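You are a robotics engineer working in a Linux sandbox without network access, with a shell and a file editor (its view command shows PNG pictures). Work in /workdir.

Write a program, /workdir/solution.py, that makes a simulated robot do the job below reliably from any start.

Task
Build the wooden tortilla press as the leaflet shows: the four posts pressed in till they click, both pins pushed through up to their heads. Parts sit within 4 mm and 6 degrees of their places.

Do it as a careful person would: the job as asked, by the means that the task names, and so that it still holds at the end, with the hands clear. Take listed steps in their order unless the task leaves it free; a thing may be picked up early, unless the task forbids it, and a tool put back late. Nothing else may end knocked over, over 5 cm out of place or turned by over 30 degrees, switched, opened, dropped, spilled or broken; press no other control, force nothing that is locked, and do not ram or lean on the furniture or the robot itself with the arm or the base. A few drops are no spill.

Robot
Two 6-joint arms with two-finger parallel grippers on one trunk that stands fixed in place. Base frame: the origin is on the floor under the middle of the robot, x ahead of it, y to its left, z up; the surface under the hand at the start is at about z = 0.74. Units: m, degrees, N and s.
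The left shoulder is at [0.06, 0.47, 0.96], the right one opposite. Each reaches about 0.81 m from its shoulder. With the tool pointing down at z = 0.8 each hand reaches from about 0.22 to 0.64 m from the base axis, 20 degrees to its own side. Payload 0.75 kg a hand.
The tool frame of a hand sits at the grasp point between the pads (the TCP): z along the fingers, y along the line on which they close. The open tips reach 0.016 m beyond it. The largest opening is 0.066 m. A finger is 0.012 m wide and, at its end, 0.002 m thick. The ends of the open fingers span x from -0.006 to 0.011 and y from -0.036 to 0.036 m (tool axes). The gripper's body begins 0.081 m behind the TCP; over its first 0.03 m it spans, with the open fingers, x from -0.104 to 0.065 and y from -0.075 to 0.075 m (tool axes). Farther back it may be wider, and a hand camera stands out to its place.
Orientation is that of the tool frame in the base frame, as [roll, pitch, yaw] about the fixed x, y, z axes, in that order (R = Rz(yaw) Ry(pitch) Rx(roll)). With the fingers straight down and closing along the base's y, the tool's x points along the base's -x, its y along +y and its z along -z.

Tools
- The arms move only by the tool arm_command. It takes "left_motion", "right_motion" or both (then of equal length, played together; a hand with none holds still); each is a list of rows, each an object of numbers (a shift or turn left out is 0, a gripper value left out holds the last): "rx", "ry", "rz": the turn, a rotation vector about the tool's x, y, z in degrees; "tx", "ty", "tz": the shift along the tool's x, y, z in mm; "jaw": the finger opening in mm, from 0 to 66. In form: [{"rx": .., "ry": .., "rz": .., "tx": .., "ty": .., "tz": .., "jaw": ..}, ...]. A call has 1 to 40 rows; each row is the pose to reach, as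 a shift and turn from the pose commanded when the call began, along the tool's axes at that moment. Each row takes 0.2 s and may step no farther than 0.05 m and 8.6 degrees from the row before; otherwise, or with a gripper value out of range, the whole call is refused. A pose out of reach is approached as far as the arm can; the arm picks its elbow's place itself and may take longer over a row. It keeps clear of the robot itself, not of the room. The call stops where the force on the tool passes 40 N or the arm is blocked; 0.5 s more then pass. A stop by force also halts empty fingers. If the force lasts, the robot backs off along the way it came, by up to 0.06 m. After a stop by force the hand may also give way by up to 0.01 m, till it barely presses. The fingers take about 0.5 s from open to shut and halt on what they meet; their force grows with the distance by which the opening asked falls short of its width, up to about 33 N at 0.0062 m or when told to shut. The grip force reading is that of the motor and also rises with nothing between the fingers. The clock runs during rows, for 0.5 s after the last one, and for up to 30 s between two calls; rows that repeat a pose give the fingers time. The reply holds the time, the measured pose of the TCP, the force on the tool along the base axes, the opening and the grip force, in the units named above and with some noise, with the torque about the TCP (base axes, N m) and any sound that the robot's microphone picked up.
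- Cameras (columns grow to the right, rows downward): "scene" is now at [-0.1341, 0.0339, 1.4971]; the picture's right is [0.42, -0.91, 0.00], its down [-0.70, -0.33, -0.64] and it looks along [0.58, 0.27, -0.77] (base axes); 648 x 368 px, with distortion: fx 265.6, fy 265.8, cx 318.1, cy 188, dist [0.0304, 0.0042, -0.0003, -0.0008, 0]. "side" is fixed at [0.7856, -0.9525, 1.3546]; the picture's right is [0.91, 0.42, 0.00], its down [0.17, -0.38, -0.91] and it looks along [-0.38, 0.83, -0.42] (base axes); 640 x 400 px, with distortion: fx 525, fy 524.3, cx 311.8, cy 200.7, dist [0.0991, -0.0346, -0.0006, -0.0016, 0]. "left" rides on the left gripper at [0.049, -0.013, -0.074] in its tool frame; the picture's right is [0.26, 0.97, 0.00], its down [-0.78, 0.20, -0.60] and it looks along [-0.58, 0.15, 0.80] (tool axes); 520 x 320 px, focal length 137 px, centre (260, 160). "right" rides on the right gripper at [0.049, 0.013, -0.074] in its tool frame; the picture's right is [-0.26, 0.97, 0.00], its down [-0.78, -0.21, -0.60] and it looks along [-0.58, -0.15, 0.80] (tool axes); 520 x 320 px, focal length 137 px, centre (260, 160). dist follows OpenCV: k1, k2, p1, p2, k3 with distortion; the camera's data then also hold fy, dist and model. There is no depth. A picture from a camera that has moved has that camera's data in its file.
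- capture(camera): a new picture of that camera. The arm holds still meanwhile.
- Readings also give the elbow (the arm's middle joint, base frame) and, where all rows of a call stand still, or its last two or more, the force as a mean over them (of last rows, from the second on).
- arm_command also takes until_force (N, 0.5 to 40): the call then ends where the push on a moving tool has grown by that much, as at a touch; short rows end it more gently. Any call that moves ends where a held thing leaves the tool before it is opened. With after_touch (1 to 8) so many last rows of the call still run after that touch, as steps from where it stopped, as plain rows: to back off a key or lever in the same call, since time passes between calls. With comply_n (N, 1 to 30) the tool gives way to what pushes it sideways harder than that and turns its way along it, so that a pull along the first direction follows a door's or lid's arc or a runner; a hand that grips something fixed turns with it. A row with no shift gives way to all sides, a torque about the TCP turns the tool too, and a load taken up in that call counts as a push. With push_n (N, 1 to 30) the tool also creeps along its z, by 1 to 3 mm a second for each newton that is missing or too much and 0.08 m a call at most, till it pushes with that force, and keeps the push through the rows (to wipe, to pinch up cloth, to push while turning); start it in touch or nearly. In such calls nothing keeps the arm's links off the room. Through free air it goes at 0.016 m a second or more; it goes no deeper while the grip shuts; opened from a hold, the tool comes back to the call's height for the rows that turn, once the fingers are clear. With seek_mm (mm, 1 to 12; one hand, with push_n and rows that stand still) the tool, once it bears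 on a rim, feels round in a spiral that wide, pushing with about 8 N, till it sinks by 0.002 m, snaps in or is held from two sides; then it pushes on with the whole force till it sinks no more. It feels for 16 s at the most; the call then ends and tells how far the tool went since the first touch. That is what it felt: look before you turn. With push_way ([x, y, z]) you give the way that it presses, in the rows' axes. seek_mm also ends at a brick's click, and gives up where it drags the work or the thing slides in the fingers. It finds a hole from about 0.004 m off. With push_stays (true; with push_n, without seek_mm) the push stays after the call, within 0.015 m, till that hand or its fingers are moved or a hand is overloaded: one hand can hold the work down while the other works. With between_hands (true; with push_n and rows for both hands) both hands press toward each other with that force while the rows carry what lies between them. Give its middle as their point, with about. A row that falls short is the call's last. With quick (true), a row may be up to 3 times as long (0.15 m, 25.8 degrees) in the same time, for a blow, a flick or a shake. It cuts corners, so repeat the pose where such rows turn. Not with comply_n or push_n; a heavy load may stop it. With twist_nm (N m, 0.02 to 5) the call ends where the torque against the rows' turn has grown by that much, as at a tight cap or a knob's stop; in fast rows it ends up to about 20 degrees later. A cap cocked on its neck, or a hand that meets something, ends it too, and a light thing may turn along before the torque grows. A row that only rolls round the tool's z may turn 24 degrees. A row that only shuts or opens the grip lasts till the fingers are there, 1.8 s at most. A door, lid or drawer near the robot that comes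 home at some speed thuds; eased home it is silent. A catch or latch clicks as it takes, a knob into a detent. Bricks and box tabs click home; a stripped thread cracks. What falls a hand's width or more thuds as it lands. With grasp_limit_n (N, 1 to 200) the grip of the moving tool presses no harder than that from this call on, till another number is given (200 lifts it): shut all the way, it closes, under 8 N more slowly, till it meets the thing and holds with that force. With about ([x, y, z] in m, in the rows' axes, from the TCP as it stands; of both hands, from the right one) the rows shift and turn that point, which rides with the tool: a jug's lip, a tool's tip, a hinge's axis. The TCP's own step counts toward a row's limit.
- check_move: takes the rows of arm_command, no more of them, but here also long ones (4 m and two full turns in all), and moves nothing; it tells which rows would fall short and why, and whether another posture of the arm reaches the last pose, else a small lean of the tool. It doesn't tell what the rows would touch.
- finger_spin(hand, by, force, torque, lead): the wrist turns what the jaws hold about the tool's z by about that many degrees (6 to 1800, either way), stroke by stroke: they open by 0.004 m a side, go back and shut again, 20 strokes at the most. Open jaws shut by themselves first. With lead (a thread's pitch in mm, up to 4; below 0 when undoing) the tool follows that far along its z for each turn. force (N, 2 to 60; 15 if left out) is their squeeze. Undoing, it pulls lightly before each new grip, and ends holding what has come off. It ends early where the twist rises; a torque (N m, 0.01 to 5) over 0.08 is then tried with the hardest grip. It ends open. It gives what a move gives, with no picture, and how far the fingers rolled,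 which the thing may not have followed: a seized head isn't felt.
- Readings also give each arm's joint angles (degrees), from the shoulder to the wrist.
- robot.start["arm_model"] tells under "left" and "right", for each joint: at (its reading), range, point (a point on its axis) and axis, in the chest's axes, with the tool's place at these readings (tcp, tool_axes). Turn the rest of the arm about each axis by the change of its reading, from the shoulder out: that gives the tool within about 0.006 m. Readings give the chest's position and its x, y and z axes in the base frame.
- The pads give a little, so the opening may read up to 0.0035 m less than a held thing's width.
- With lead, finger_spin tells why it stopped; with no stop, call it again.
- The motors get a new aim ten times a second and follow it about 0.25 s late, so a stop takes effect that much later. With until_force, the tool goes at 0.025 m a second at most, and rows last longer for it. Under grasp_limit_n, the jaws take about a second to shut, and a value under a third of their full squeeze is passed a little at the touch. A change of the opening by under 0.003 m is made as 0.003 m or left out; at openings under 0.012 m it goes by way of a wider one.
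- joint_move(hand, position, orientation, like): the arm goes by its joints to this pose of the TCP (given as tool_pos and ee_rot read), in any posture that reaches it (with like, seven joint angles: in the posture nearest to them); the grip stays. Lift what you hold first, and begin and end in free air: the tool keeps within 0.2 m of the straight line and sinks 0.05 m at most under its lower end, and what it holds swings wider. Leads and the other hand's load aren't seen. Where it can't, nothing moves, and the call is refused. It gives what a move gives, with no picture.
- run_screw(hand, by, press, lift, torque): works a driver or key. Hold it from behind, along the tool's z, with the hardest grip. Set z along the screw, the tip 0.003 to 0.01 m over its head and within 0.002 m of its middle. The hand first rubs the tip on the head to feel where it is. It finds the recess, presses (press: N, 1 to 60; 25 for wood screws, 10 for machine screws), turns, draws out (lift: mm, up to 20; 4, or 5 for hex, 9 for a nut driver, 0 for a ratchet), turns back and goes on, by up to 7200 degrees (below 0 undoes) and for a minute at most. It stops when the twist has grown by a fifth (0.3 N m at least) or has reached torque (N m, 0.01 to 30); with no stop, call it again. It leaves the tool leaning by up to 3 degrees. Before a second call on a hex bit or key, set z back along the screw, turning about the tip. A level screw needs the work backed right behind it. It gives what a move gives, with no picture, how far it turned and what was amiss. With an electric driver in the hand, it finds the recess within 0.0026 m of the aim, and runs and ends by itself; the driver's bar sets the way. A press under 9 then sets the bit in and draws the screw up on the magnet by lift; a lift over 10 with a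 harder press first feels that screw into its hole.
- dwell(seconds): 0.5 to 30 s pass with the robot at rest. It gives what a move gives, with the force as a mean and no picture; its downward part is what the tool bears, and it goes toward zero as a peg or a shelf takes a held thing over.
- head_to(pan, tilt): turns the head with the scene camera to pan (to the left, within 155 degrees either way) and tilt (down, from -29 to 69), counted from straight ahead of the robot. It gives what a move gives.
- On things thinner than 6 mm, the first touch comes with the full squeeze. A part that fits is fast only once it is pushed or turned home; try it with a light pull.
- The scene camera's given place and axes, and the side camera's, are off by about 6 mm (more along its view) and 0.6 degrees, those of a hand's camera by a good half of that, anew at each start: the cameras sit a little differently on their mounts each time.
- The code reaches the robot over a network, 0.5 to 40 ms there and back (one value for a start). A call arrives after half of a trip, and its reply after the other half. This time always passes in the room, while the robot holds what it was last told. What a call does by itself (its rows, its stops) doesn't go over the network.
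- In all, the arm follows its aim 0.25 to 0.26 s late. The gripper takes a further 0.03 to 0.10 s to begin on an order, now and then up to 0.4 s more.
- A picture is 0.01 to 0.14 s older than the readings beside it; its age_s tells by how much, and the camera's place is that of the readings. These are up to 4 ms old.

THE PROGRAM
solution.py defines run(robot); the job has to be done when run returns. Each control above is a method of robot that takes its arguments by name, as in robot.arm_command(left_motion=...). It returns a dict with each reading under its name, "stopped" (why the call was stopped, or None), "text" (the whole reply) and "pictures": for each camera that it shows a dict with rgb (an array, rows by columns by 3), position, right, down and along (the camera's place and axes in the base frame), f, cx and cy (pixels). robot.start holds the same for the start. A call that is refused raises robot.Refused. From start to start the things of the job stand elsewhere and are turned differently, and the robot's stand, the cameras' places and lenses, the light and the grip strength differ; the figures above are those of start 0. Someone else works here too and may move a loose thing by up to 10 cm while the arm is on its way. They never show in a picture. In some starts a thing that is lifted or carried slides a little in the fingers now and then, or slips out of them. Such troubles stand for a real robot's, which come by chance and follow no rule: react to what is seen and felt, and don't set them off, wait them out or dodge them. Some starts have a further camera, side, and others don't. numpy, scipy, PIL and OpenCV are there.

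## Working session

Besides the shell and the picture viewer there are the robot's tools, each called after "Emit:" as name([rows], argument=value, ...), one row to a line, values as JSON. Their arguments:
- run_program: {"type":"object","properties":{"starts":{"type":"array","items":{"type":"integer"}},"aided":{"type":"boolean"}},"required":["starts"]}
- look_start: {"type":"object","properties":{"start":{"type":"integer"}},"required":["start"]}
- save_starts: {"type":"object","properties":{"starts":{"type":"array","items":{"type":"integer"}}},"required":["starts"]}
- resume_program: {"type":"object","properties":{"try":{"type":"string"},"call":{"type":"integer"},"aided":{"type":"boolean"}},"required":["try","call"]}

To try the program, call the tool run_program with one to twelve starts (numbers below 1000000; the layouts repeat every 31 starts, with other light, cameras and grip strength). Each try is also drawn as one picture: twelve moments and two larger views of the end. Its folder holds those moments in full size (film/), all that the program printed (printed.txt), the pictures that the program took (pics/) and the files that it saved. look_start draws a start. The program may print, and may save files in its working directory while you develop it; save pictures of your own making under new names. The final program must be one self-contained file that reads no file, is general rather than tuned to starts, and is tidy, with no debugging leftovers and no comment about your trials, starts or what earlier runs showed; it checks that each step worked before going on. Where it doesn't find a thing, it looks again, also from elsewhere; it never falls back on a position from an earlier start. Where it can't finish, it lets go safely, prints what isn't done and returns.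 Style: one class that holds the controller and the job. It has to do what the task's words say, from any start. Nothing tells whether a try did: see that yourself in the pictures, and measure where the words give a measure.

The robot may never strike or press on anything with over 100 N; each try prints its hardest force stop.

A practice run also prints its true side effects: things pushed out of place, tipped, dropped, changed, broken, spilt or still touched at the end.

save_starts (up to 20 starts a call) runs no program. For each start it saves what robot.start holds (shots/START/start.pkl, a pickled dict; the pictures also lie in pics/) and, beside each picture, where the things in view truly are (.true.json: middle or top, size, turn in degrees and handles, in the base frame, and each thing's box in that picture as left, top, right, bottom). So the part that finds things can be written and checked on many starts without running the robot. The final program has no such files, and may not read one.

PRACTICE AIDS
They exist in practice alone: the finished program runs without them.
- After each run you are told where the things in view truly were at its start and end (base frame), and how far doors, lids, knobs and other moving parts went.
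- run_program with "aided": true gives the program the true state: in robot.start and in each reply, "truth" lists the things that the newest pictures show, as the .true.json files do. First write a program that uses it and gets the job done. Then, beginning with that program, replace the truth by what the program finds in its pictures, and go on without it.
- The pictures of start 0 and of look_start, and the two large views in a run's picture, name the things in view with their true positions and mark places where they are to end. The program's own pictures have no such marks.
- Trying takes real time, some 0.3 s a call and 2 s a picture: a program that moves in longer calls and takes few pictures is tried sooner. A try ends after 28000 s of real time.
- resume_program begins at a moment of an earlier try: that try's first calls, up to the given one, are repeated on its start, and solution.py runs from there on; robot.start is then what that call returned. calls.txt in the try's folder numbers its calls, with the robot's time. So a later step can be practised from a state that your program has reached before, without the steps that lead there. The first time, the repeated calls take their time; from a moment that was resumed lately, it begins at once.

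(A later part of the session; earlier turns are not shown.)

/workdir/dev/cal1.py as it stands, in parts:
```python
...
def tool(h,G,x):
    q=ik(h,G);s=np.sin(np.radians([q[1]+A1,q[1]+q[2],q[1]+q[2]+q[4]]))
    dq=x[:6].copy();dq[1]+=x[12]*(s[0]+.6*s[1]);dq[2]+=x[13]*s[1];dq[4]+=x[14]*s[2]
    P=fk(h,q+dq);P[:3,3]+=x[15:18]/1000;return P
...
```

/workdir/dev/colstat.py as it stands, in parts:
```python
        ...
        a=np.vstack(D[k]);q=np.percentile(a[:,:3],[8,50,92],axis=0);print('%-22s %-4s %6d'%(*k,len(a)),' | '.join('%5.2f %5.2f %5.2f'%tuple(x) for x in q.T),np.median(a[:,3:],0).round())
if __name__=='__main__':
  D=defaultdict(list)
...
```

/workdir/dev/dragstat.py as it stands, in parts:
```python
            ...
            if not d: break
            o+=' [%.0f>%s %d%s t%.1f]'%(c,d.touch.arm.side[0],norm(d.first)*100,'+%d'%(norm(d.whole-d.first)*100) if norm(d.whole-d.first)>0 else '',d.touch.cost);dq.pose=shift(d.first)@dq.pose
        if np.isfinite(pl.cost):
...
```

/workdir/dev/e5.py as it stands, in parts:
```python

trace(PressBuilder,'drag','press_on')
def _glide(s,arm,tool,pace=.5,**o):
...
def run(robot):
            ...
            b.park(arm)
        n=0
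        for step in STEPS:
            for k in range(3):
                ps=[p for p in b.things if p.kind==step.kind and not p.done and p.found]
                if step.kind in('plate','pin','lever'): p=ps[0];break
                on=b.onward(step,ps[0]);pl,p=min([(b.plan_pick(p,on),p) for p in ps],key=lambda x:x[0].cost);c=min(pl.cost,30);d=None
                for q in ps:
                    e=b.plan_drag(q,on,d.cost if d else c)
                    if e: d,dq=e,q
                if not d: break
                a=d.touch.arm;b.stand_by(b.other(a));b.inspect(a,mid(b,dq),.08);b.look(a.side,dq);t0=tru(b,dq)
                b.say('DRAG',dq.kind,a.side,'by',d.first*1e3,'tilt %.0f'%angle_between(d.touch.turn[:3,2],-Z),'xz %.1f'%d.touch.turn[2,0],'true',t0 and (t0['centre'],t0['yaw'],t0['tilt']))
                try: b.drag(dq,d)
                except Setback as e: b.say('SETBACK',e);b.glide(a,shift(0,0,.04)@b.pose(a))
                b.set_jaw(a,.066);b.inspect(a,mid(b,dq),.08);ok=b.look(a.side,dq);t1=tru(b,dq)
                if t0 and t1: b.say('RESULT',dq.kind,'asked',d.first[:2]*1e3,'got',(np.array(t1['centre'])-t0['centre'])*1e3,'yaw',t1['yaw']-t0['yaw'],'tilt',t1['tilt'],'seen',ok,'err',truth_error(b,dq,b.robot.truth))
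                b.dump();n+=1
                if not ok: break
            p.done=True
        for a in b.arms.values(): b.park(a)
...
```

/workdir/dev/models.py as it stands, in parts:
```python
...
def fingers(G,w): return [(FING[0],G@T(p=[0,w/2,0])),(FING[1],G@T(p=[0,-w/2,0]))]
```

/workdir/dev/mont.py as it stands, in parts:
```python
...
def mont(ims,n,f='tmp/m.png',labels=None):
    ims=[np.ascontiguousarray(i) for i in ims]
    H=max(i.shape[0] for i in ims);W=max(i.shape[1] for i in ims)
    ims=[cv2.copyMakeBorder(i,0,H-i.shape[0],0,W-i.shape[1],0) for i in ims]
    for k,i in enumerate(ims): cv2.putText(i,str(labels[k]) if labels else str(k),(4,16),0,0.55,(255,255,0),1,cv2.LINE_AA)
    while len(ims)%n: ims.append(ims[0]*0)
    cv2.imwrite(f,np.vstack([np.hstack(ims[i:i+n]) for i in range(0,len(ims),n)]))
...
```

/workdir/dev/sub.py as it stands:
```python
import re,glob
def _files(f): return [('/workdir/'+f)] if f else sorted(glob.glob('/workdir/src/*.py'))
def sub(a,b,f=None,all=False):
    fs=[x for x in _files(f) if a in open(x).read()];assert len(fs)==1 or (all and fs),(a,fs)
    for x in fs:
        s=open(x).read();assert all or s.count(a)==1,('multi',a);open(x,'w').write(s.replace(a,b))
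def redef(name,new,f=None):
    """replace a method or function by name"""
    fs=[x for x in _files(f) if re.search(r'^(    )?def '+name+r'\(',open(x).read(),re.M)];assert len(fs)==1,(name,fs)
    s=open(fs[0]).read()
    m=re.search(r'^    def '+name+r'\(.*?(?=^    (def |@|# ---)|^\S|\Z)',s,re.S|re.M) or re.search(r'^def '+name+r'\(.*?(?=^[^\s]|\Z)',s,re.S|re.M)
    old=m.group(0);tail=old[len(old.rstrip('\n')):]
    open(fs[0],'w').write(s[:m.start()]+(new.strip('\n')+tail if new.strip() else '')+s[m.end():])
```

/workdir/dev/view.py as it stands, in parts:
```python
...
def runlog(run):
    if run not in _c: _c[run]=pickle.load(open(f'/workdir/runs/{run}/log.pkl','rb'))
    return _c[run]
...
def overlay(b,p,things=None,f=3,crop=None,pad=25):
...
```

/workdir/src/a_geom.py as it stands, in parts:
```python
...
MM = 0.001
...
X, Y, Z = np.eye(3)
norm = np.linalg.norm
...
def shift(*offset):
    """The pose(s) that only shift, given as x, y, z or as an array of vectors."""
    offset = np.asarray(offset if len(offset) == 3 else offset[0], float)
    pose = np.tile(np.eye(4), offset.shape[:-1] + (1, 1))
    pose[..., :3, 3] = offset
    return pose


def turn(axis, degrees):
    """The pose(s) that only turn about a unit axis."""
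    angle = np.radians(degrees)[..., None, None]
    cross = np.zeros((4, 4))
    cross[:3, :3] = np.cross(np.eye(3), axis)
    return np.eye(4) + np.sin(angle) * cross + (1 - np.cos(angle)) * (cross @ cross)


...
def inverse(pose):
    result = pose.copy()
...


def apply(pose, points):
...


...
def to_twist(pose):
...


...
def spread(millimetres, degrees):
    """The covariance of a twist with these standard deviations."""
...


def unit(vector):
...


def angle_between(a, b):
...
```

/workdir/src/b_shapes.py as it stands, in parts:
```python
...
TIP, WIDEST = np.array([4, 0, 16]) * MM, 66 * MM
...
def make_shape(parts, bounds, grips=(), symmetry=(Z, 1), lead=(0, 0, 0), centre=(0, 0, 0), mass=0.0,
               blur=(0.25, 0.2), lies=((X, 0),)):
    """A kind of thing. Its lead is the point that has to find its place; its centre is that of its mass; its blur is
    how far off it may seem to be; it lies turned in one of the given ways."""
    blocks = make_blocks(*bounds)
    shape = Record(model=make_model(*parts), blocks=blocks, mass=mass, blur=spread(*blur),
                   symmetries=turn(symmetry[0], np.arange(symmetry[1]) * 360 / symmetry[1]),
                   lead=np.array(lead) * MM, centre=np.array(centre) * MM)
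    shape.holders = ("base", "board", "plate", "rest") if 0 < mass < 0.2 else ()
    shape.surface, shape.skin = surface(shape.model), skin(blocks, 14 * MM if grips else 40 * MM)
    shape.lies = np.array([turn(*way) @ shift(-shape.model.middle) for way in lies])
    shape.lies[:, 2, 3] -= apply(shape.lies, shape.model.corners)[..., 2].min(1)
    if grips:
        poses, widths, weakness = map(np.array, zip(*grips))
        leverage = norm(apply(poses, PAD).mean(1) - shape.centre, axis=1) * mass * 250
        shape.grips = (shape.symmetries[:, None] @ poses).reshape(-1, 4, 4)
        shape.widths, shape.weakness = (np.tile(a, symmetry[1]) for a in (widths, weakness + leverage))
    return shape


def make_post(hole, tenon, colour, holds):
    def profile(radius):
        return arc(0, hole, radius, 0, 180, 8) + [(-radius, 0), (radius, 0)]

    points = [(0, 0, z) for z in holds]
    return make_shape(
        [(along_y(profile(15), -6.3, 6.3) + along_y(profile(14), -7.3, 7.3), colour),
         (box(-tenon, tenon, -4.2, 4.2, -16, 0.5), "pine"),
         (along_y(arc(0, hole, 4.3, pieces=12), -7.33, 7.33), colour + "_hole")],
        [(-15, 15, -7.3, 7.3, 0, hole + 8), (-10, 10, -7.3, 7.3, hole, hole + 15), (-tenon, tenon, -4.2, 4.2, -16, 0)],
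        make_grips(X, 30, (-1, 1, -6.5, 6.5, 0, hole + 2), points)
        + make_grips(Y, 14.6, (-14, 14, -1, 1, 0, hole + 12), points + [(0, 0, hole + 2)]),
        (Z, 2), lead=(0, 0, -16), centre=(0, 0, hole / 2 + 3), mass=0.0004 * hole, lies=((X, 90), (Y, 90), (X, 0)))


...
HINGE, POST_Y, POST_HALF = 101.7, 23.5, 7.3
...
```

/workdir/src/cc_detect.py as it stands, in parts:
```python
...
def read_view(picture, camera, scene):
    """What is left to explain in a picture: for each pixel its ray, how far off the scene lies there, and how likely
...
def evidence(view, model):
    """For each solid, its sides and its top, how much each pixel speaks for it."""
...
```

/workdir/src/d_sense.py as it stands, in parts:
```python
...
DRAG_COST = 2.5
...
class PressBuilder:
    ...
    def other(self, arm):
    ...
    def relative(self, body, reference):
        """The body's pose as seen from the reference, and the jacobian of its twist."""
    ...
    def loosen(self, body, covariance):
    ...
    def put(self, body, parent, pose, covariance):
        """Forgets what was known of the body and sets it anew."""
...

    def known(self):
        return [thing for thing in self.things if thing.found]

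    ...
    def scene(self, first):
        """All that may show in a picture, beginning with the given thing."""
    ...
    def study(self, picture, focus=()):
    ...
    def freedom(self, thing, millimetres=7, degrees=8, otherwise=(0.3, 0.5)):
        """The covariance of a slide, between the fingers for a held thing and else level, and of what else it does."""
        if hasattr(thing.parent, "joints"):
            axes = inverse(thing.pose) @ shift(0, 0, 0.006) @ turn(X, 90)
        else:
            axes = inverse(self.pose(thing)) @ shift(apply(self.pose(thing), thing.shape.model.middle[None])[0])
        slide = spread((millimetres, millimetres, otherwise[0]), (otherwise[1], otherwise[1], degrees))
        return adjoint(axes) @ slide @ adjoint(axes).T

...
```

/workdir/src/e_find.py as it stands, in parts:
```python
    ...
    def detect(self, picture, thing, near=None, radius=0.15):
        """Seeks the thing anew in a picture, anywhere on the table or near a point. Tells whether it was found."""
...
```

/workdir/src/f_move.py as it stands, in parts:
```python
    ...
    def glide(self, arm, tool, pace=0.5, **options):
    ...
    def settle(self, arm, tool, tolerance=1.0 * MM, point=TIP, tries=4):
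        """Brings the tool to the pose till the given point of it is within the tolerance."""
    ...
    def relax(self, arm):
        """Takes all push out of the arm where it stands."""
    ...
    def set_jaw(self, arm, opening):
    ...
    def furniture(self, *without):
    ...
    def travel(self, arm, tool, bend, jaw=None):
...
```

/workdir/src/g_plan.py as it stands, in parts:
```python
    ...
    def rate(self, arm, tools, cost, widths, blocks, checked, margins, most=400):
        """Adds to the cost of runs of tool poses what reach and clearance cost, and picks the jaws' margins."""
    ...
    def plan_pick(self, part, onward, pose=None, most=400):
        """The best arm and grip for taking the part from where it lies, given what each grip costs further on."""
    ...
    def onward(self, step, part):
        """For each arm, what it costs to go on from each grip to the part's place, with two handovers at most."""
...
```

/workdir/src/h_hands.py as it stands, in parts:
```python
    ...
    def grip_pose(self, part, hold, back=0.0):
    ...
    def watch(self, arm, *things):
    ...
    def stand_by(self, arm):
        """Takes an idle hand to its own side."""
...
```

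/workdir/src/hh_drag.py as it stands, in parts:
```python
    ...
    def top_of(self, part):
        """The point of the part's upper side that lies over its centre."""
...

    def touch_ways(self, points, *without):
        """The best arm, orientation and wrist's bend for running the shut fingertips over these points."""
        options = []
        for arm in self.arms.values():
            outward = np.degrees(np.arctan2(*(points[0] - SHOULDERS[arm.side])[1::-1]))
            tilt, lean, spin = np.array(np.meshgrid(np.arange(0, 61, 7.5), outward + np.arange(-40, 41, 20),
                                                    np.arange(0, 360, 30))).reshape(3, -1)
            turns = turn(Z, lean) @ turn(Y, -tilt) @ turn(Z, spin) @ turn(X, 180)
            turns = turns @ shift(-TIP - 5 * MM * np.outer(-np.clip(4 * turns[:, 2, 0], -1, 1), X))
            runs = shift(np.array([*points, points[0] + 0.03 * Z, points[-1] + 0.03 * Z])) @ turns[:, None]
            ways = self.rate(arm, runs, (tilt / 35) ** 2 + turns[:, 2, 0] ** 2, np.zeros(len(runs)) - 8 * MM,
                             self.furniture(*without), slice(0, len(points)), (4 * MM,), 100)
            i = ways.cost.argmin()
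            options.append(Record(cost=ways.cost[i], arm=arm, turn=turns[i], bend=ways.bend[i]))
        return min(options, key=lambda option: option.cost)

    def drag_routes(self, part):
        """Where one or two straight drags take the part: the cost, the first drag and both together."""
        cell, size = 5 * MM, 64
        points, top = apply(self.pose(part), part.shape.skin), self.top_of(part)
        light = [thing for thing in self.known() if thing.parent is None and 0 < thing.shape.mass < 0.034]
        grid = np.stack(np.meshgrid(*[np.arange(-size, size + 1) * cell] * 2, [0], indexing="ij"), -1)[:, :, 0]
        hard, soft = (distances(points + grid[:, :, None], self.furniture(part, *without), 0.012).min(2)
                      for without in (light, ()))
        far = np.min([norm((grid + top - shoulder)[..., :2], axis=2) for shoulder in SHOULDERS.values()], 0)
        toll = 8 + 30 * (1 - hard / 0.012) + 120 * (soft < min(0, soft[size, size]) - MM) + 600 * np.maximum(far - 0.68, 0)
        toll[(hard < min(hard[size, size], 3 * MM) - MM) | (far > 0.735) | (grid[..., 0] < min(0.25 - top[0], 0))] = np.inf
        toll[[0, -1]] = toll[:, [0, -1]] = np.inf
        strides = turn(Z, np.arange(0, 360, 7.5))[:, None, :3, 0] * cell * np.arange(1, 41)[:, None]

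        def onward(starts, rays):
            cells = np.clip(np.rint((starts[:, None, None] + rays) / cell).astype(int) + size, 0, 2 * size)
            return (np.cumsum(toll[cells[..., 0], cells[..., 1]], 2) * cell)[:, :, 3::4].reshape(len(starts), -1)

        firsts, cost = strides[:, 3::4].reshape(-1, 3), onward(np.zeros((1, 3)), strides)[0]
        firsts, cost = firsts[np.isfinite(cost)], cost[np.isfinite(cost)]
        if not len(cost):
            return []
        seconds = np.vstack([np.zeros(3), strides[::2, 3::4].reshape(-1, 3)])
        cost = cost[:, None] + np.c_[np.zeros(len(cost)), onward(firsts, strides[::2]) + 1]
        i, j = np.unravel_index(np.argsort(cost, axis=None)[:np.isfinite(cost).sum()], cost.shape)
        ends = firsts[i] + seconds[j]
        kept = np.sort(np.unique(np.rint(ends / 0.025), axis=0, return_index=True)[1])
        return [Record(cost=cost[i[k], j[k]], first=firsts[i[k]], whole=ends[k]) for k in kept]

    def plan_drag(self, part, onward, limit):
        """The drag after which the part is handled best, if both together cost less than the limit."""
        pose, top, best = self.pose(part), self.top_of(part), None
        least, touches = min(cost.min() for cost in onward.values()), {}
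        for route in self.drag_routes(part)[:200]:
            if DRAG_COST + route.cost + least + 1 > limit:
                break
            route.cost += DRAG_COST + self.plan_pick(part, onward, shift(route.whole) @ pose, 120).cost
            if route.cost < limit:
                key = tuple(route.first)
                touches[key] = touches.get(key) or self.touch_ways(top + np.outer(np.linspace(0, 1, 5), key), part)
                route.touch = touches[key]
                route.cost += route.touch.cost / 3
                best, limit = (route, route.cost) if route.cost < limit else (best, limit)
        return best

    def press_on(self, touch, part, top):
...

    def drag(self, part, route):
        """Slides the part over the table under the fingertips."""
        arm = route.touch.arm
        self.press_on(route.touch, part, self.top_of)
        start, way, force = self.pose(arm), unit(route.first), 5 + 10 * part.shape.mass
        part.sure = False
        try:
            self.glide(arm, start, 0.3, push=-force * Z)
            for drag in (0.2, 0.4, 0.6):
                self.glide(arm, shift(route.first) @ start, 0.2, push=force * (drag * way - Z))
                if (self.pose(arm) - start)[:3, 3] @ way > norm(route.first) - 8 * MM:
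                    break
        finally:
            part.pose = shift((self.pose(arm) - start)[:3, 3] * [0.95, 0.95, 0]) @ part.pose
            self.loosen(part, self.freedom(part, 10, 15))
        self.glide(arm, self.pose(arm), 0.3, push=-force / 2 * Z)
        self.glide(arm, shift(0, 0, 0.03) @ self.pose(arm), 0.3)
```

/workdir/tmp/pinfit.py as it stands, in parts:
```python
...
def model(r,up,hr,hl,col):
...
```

```bash
cd /workdir
./py - <<'E'
from dev.sub import *
redef('top_of','''
    def hooks(self, part):
        """Tool poses that set a corner of the shut fingertips into the hole of a post that lies flat."""
        pose = self.pose(part)
        if part.shape.hole is None or abs(pose[2, 1]) < 0.9:
            return np.zeros((0, 4, 4)), np.zeros(0)
        yaw, roll, pitch = np.array(np.meshgrid(np.arange(0, 360, 20), (-20, 0, 20), (-50, -38, -26, 26, 38, 50))).reshape(3, -1)
        turns = turn(Z, yaw) @ turn(X, roll) @ turn(Y, pitch) @ turn(X, 180)
        mouth = apply(pose, part.shape.hole * Z[None])[0] + (POST_HALF - 1.5) * MM * Z
        corners = TIP - 5 * MM * np.outer(np.sign(turns[:, 2, 0]), X)
        return shift(mouth) @ turns @ shift(-corners), (roll / 25) ** 2 + ((np.abs(pitch) - 38) / 20) ** 2

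    def clutches(self, part):
        """Tool poses that take the part between the open fingers, however askew."""
        shape, pose = part.shape, self.pose(part)
        index = np.flatnonzero((angle_between((pose @ shape.grips)[:, :3, 2], -Z) < 60) & (shape.widths < 0.04))
        index = index[np.argsort(shape.weakness[index])][::len(index) // 300 + 1]
        yaw, roll = np.array(np.meshgrid((-30, -15, 0, 15, 30), (-24, -12, 0, 12, 24))).reshape(2, -1)
        skews = shift(TIP - 5 * MM * Z) @ turn(Z, yaw) @ turn(X, roll) @ shift(5 * MM * Z - TIP)
        cost = 1 + shape.weakness[index, None] + (yaw / 22) ** 2 + (roll / 15) ** 2
        return ((pose @ shape.grips[index])[:, None] @ skews).reshape(-1, 4, 4), cost.ravel()
''')
redef('touch_ways','''
    def drag_holds(self, part):
        """For each arm, the best hooks and clutches that it can take where the part lies."""
        holds = []
        for (tools, cost), opening, blocks in ((self.hooks(part), 0.0, self.furniture(part)),
                                               (self.clutches(part), WIDEST, self.furniture())):
            for arm in self.arms.values() if len(tools) else ():
                runs, widths = tools[:, None] @ shift(np.outer([0, -0.02, -0.04], Z)), np.full(len(tools), opening - 0.008)
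                ways = self.rate(arm, runs, cost, widths, blocks, slice(0, 3), (4 * MM,))
                index = np.argsort(ways.cost)[:min(np.isfinite(ways.cost).sum(), 120)]
                if len(index):
                    holds.append(Record(arm=arm, tools=tools[index], cost=ways.cost[index], opening=opening))
        return holds

    def best_drag_hold(self, part, holds, stride):
        best, blocks = Record(cost=np.inf), self.furniture(part)
        for hold in holds:
            runs = shift(np.outer(np.linspace(0, 1, 5), stride)) @ hold.tools[:, None]
            runs = np.hstack([runs, runs[:, -1:] @ shift(0, 0, -0.04)])
            ways = self.rate(hold.arm, runs, hold.cost, np.full(len(runs), hold.opening - 0.008), blocks, slice(1, 6),
                             (4 * MM,), 40)
            i = ways.cost.argmin()
            if ways.cost[i] < best.cost:
                best = Record(cost=ways.cost[i], arm=hold.arm, tool=hold.tools[i], opening=hold.opening, bend=ways.bend[i])
        return best
''')
sub('''        points, top = apply(self.pose(part), part.shape.skin), self.top_of(part)
''','''        points, top = apply(self.pose(part), part.shape.skin), self.middle(part)
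''')
sub('''    def known(self):''','''    def middle(self, thing):
        return apply(self.pose(thing), thing.shape.model.middle[None])[0]

    def known(self):''')
sub('shift(apply(self.pose(thing), thing.shape.model.middle[None])[0])','shift(self.middle(thing))')
redef('plan_drag','''
    def plan_drag(self, part, onward, limit):
        """The drag after which the part is handled best, if both together cost less than the limit."""
        least, best, tried = min(cost.min() for cost in onward.values()) + DRAG_COST + 1, None, {}
        holds = self.drag_holds(part) if least < limit else []
        for route in self.drag_routes(part)[:200] if holds else ():
            if route.cost + least > limit:
                break
            key = tuple(route.first)
            route.hold = tried[key] = tried.get(key) or self.best_drag_hold(part, holds, route.first)
            route.cost += route.hold.cost / 3
            if route.cost + least < limit:
                route.cost += DRAG_COST + self.plan_pick(part, onward, shift(route.whole) @ self.pose(part), 120).cost
                best, limit = (route, route.cost) if route.cost < limit else (best, limit)
        return best
''')
redef('press_on','')
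redef('drag','''
    def drag(self, part, route):
        """Slides the part over the table, by its hole or between the fingers."""
        hold = route.hold
        arm, way, force = hold.arm, unit(route.first), 0 if hold.opening else 3.5
        hold.grip = inverse(self.pose(part)) @ hold.tool
        self.stand_by(self.other(arm))
        self.travel(arm, self.grip_pose(part, hold, 0.04), hold.bend, WIDEST)
        self.watch(arm, part)
        self.glide(arm, self.grip_pose(part, hold, 0.02), jaw=hold.opening)
        self.settle(arm, self.grip_pose(part, hold, 0.012), 1.2 * MM)
        self.glide(arm, self.grip_pose(part, hold), 0.2)
        start, part.sure = self.pose(arm), False
        try:
            self.glide(arm, start, 0.3, jaw=0, push=-force * Z)
            for friction in (0.3, 0.6):
                self.glide(arm, shift(route.first) @ start, 0.2, push=force * (friction * way - Z))
                if (self.pose(arm) - start)[:3, 3] @ way > norm(route.first) - 8 * MM:
                    break
        finally:
            part.pose = shift((self.pose(arm) - start)[:3, 3] * [1, 1, 0]) @ part.pose
            self.loosen(part, self.freedom(part, 5, 15))
        self.relax(arm)
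        self.set_jaw(arm, hold.opening)
        self.glide(arm, self.pose(arm) @ shift(0, 0, -0.04), 0.3)
''')
sub('lies=((X, 0),)):','lies=((X, 0),), hole=None):')
sub('mass=mass, blur=spread(*blur),','mass=mass, blur=spread(*blur), hole=hole,')
sub('lies=((X, 90), (Y, 90), (X, 0)))','lies=((X, 90), (Y, 90), (X, 0)),\n        hole=hole * MM)')
sub("d.touch.arm.side[0]","d.hold.arm.side[0]+'hc'[d.hold.opening>0]",'dev/dragstat.py');sub('d.touch.cost','d.hold.cost','dev/dragstat.py')
sub("a=d.touch.arm","a=d.hold.arm",'dev/e5.py');sub("'tilt %.0f'%angle_between(d.touch.turn[:3,2],-Z),'xz %.1f'%d.touch.turn[2,0]","'open',d.hold.opening,'zrow',d.hold.tool[2,:3]",'dev/e5.py');sub("'drag','press_on'","'drag'",'dev/e5.py')
E
(./py dev/dragstat.py $(seq 0 2 30) > tmp/ps0.txt 2>&1 & ./py dev/dragstat.py $(seq 1 2 29) > tmp/ps1.txt 2>&1; wait); sort -n tmp/ps0.txt tmp/ps1.txt | sed -E 's/ [lr]+:[0-7]\.[0-9]//g'
```

```text
 0 [11>lh 2 t0.3] [13>rc 12+7 t2.2] [14>lc 12 t8.5] 44s
 1 [8>lh 10 t0.1] 51s
 2 [8>rh 6 t0.4] [30>lh 8 t0.4] 30s
 3 [10>lh 10 t0.3] 32s
 4 [30>lh 20 t0.4] [9>rh 2 t0.0] [5>rc 1 t2.1] 35s
 5 [11>rh 10 t2.1] [11>lh 6 t0.3] 38s
 6 [8>lh 12 t0.1] [30>rh 18 t0.3] [30>lh 6 t0.4] [30>lc 14 t3.0] 27s
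 7 16s
 8 15s
 9 [30>rh 2 t0.2] lrl:9.2 [11>lh 6+16 t0.4] [30>rh 12 t0.2] 34s
10 [30>lh 8 t0.3] 13s
11 [10>lh 10 t0.4] [30>rh 4 t0.4] 21s
12 [15>rh 8 t0.4] [30>rh 10 t0.4] 24s
13 [7>rh 2 t0.2] 16s
14 21s
15 [30>rh 20+14 t0.2] [30>rh 18 t0.4] 24s
16 [8>rh 4 t0.1] 24s
17 [30>rh 6 t0.3] [30>rh 2+20 t0.3] [18>rh 20 t0.3] [12>rc 13 t4.2] 26s
18 [9>lh 4 t0.3] lrl:9.2 25s
19 lrl:9.8 20s
20 [8>lh 10 t0.1] [30>lh 4+18 t0.3] [9>lh 18 t0.4] 39s
21 lrl:8.4 [30>lh 8+20 t1.7] [30>lh 20 t2.6] lrl:8.1 [30>lh 4 t0.3] [30>rh 6+14 t0.4] [30>rh 18 t0.3] 43s
22 [30>rh 3 t3.2] 26s
23 lrl:10.5 19s
24 [30>rh 10 t0.1] 27s
25 [30>rh 16+12 t0.2] [11>rh 13 t0.4] [30>lh 2+10 t0.2] [30>lh 10 t0.2] 22s
26 [30>rh 4+11 t0.2] lrl:8.4 [6>rc 4 t1.4] 21s
27 [8>rh 2 t0.2] [30>rh 6 t0.2] 28s
28 [7>rh 4 t0.3] 14s
29 19s
30 [30>rh 6 t0.3] [9>lh 12 t0.3] 22s
```

```bash
cd /workdir && cat > dev/det1.py <<'E'
import sys
from dev.view import *
def pose_err(th,P,Q):
    mid=th.shape.model.middle[None];S=th.shape.symmetries if th.kind not in('rest',) else turn(Z,np.array([0,180]))
    return norm(apply(P,mid)-apply(Q,mid))*1e3,min(np.degrees(norm(to_twist(inverse(Q@s)@P)[3:])) for s in S)
def one(run,verbose=()):
    n=min(runlog(run)['snaps']);ref,p,_=at(run,n);ref.study(p);ref.study(p);R=[(t.kind,ref.relative(t,ref.cameras['scene'])[0]) for t in ref.known()]
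    b,p,_=at(run,n);b.put(b.cameras['scene'],b.cameras['scene'].parent,np.eye(4),spread((6,6,11),.6));o=run[9:];t0=time.time()
    for t in b.things: t.found=False;b.put(t,None,np.eye(4),spread(1,1))
    def err(th,P): return min([pose_err(th,inverse(b.pose(b.cameras['scene']))@P,Q) for k,Q in R if k==th.kind] or [(999,999)],key=sum)
    for th in b.things:
        ok=b.detect(p,th);e=err(th,b.pose(th))
        if not ok or e[0]>25 or e[1]>12 or th.kind in verbose:
            o+=' %s:'%th.kind+('-' if not ok else '(%.0f,%.0f)'%e)
            if th.kind in verbose: o+='\n'+''.join('      err %3.0f %3.0f col %5.0f share %.2f/%d %s\n'%(*err(th,x.pose),x.colour,x.result.share,x.result.count,'sunk'*int(x.sunk)) for x in b.options)
    print(o,'%.0fs'%(time.time()-t0),flush=True);return b,p
if __name__=='__main__':
    ims=[]
    for s in sys.argv[1:]:
        b,p=one(s if '_' in s else '016_start'+s,os.environ.get('V','').split(','));ims.append(overlay(b,p,None,3,(330,170)))
    if os.environ.get('M'): mont(ims,2,labels=sys.argv[1:])
E
M=1 ./py dev/det1.py 2 4 5 6 10 15 > tmp/d0.txt 2>&1 & ./py dev/det1.py 17 20 21 24 25 27 > tmp/d1.txt 2>&1; wait; cat tmp/d0.txt tmp/d1.txt
```

```text
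2 base:- block:(1,180) rest:(662,6) lever:- pin:(620,91) pin:(662,107) 10s
4 tall post:- block:- rest:- lever:(23,180) pin:- pin:- 8s
5 leaflet:(999,999) rest:- lever:(11,89) 9s
6 leaflet:(999,999) block:(5,91) rest:- lever:- pin:- pin:- 10s
10 leaflet:(115,169) short post:(30,97) block:- rest:- pin:(223,90) pin:(573,101) 11s
15 leaflet:- short post:(9,179) block:- rest:- pin:- pin:- 9s
17 leaflet:(999,999) tall post:(7,83) short post:(19,90) short post:(25,90) block:(12,179) rest:- lever:(13,179) pin:(284,94) pin:- 10s
20 board:- block:(4,14) rest:(174,16) 9s
21 leaflet:(999,999) rest:- pin:- pin:- 9s
24 base:(2,180) short post:- block:- rest:- lever:(742,170) pin:(59,97) pin:- 8s
25 leaflet:(999,999) rest:- lever:(11,180) pin:- pin:- 9s
27 board:- block:(3,20) rest:- lever:(26,1) pin:(631,111) 9s
```

```bash
cd /workdir && cat > tmp/a.py <<'E'
from dev.det1 import *
ims=[]
for s in (2,4,24):
    run='016_start%d'%s;n=min(runlog(run)['snaps']);b,p,_=at(run,n);b.study(p)
    row=[p['rgb'][90:300,130:560,::-1]]
    for t in b.things:
        if t.kind in('rest','lever','pin'): t.found=False
    for k in('lever','pin'):
        th=[t for t in b.things if t.kind==k][0]
        v=read_view(p,b.pose(p['camera']),b.scene(th)[1:]);m=evidence(v,th.shape.model)
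        H,W=p['rgb'].shape[:2];im=np.dstack([m[0,0],m[0,1],m[1,1]]).reshape(H,W,3);row.append(((im+3)*42).astype(np.uint8)[90:300,130:560])
    ims+=row
mont([cv2.resize(i,None,fx=1.3,fy=1.3,interpolation=cv2.INTER_CUBIC) for i in ims],3)
E
./py tmp/a.py; V=rest,block,lever,base ./py dev/det1.py 24 | cut -c1-120
```

```text
24 base:(2,180)
      err   2 180 col  9995 share 0.65/236 
      err  21   1 col  8910 share 0.52/205 
      err  36   1 col  7719 share 0.37/281 
      err  15 160 col  7052 share 0.14/228 
      err  23  28 col  5838 share 0.14/203 
      err  25 132 col  5102 share 0.11/261 
      err  96 180 col  6593 share 0.44/146 
      err  10  28 col  6492 share 0.14/248 
 short post:- block:-
 rest:-
      err 1005  17 col   187 share 0.45/97 
      err 1006   4 col   129 share 0.32/126 
      err 1007  43 col    50 share 0.22/124 
      err 643  28 col   112 share 0.38/131 
      err 898  13 col    42 share 0.39/130 
      err 596  34 col     2 share 0.34/124 
 lever:(742,170)
      err 495  94 col   430 share 0.27/90 
      err 741 170 col   372 share 0.49/101 
      err 475 156 col   411 share 0.21/86 
      err 722  91 col   346 share 0.41/95 
      err 683 170 col   320 share 0.49/99 
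      err 590 170 col   276 share 0.50/84 
      err 437  91 col   287 share 0.55/86 
      err 774 160 col   244 share 0.40/98 
 pin:(59,97) pin:- 7s
```

```bash
cd /workdir && ls -la . src dev && wc -l src/*.py dev/*.py
```

```text
.:
total 152
drwxr-xr-x  9 agent agent   4096 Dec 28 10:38 .
drwxr-xr-x 22 root  root    4096 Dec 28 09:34 ..
drwxr-xr-x  2 agent agent   4096 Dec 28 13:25 dev
-rwxr-xr-x  1 agent agent    122 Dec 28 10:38 mk
drwxr-xr-x  2 agent agent   4096 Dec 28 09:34 pics
-rwxr-xr-x  1 agent agent    103 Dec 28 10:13 py
drwxr-xr-x 45 agent agent   4096 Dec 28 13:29 runs
drwxr-xr-x 33 agent agent   4096 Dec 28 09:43 shots
-rw-r--r--  1 agent agent 105890 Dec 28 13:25 solution.py
drwxr-xr-x  2 agent agent   4096 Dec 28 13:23 src
drwxr-xr-x  3 agent agent   4096 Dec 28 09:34 start0
drwxr-xr-x  2 agent agent   4096 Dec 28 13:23 tmp

dev:
total 132
drwxr-xr-x 2 agent agent 4096 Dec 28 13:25 .
drwxr-xr-x 9 agent agent 4096 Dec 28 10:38 ..
-rw-r--r-- 1 agent agent 5577 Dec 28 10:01 ba.py
-rw-r--r-- 1 agent agent  794 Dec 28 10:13 cal1.py
-rw-r--r-- 1 agent agent 2331 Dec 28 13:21 colstat.py
-rw-r--r-- 1 agent agent 1503 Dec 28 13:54 det1.py
-rw-r--r-- 1 agent agent 1416 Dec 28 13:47 dragstat.py
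-rw-r--r-- 1 agent agent 1515 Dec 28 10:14 e1.py
-rw-r--r-- 1 agent agent 4901 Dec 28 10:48 e2.py
-rw-r--r-- 1 agent agent 3949 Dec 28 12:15 e3.py
-rw-r--r-- 1 agent agent  876 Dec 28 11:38 e4.py
-rw-r--r-- 1 agent agent 2972 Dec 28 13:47 e5.py
-rwxr-xr-x 1 agent agent  363 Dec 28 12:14 ent.sh
-rw-r--r-- 1 agent agent 1869 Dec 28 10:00 fit1.py
-rw-r--r-- 1 agent agent 1431 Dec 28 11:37 joints.py
-rw-r--r-- 1 agent agent  473 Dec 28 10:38 load.py
-rw-r--r-- 1 agent agent 5430 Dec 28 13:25 log.py
-rw-r--r-- 1 agent agent 2031 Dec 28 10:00 models.py
-rw-r--r-- 1 agent agent 1241 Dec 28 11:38 mont.py
-rw-r--r-- 1 agent agent  760 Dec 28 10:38 planstat.py
-rw-r--r-- 1 agent agent  687 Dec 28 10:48 shares.py
-rw-r--r-- 1 agent agent  863 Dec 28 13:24 sub.py
-rw-r--r-- 1 agent agent 1141 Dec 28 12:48 top.py
-rw-r--r-- 1 agent agent 2486 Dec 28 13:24 truth.py
-rw-r--r-- 1 agent agent 2438 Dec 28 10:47 view.py
-rw-r--r-- 1 agent agent 1736 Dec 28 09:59 vis0.py
-rw-r--r-- 1 agent agent 6697 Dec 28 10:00 vis1.py
-rw-r--r-- 1 agent agent 4819 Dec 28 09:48 xlib.py

src:
total 124
drwxr-xr-x 2 agent agent  4096 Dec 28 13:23 .
drwxr-xr-x 9 agent agent  4096 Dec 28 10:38 ..
-rw-r--r-- 1 agent agent 11805 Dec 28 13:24 a_geom.py
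-rw-r--r-- 1 agent agent 12718 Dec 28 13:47 b_shapes.py
-rw-r--r-- 1 agent agent  1296 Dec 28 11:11 bb_steps.py
-rw-r--r-- 1 agent agent 10445 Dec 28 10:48 c_vision.py
-rw-r--r-- 1 agent agent  7069 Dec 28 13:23 cc_detect.py
-rw-r--r-- 1 agent agent 13687 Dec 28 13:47 d_sense.py
-rw-r--r-- 1 agent agent  2713 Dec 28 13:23 e_find.py
-rw-r--r-- 1 agent agent 10251 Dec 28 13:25 f_move.py
-rw-r--r-- 1 agent agent  7685 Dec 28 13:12 g_plan.py
-rw-r--r-- 1 agent agent  5515 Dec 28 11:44 h_hands.py
-rw-r--r-- 1 agent agent  7418 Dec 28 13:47 hh_drag.py
-rw-r--r-- 1 agent agent  5866 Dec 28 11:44 i_fit.py
   258 src/a_geom.py
   220 src/b_shapes.py
    20 src/bb_steps.py
   183 src/c_vision.py
   113 src/cc_detect.py
   253 src/d_sense.py
    48 src/e_find.py
   178 src/f_move.py
   125 src/g_plan.py
   110 src/h_hands.py
   117 src/hh_drag.py
   106 src/i_fit.py
    72 dev/ba.py
    16 dev/cal1.py
    36 dev/colstat.py
    21 dev/det1.py
    23 dev/dragstat.py
    30 dev/e1.py
    77 dev/e2.py
    63 dev/e3.py
    19 dev/e4.py
    51 dev/e5.py
    31 dev/fit1.py
    22 dev/joints.py
     7 dev/load.py
    71 dev/log.py
    30 dev/models.py
    16 dev/mont.py
    14 dev/planstat.py
    15 dev/shares.py
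    13 dev/sub.py
    22 dev/top.py
    40 dev/truth.py
    38 dev/view.py
    31 dev/vis0.py
   105 dev/vis1.py
    93 dev/xlib.py
  2687 total
```

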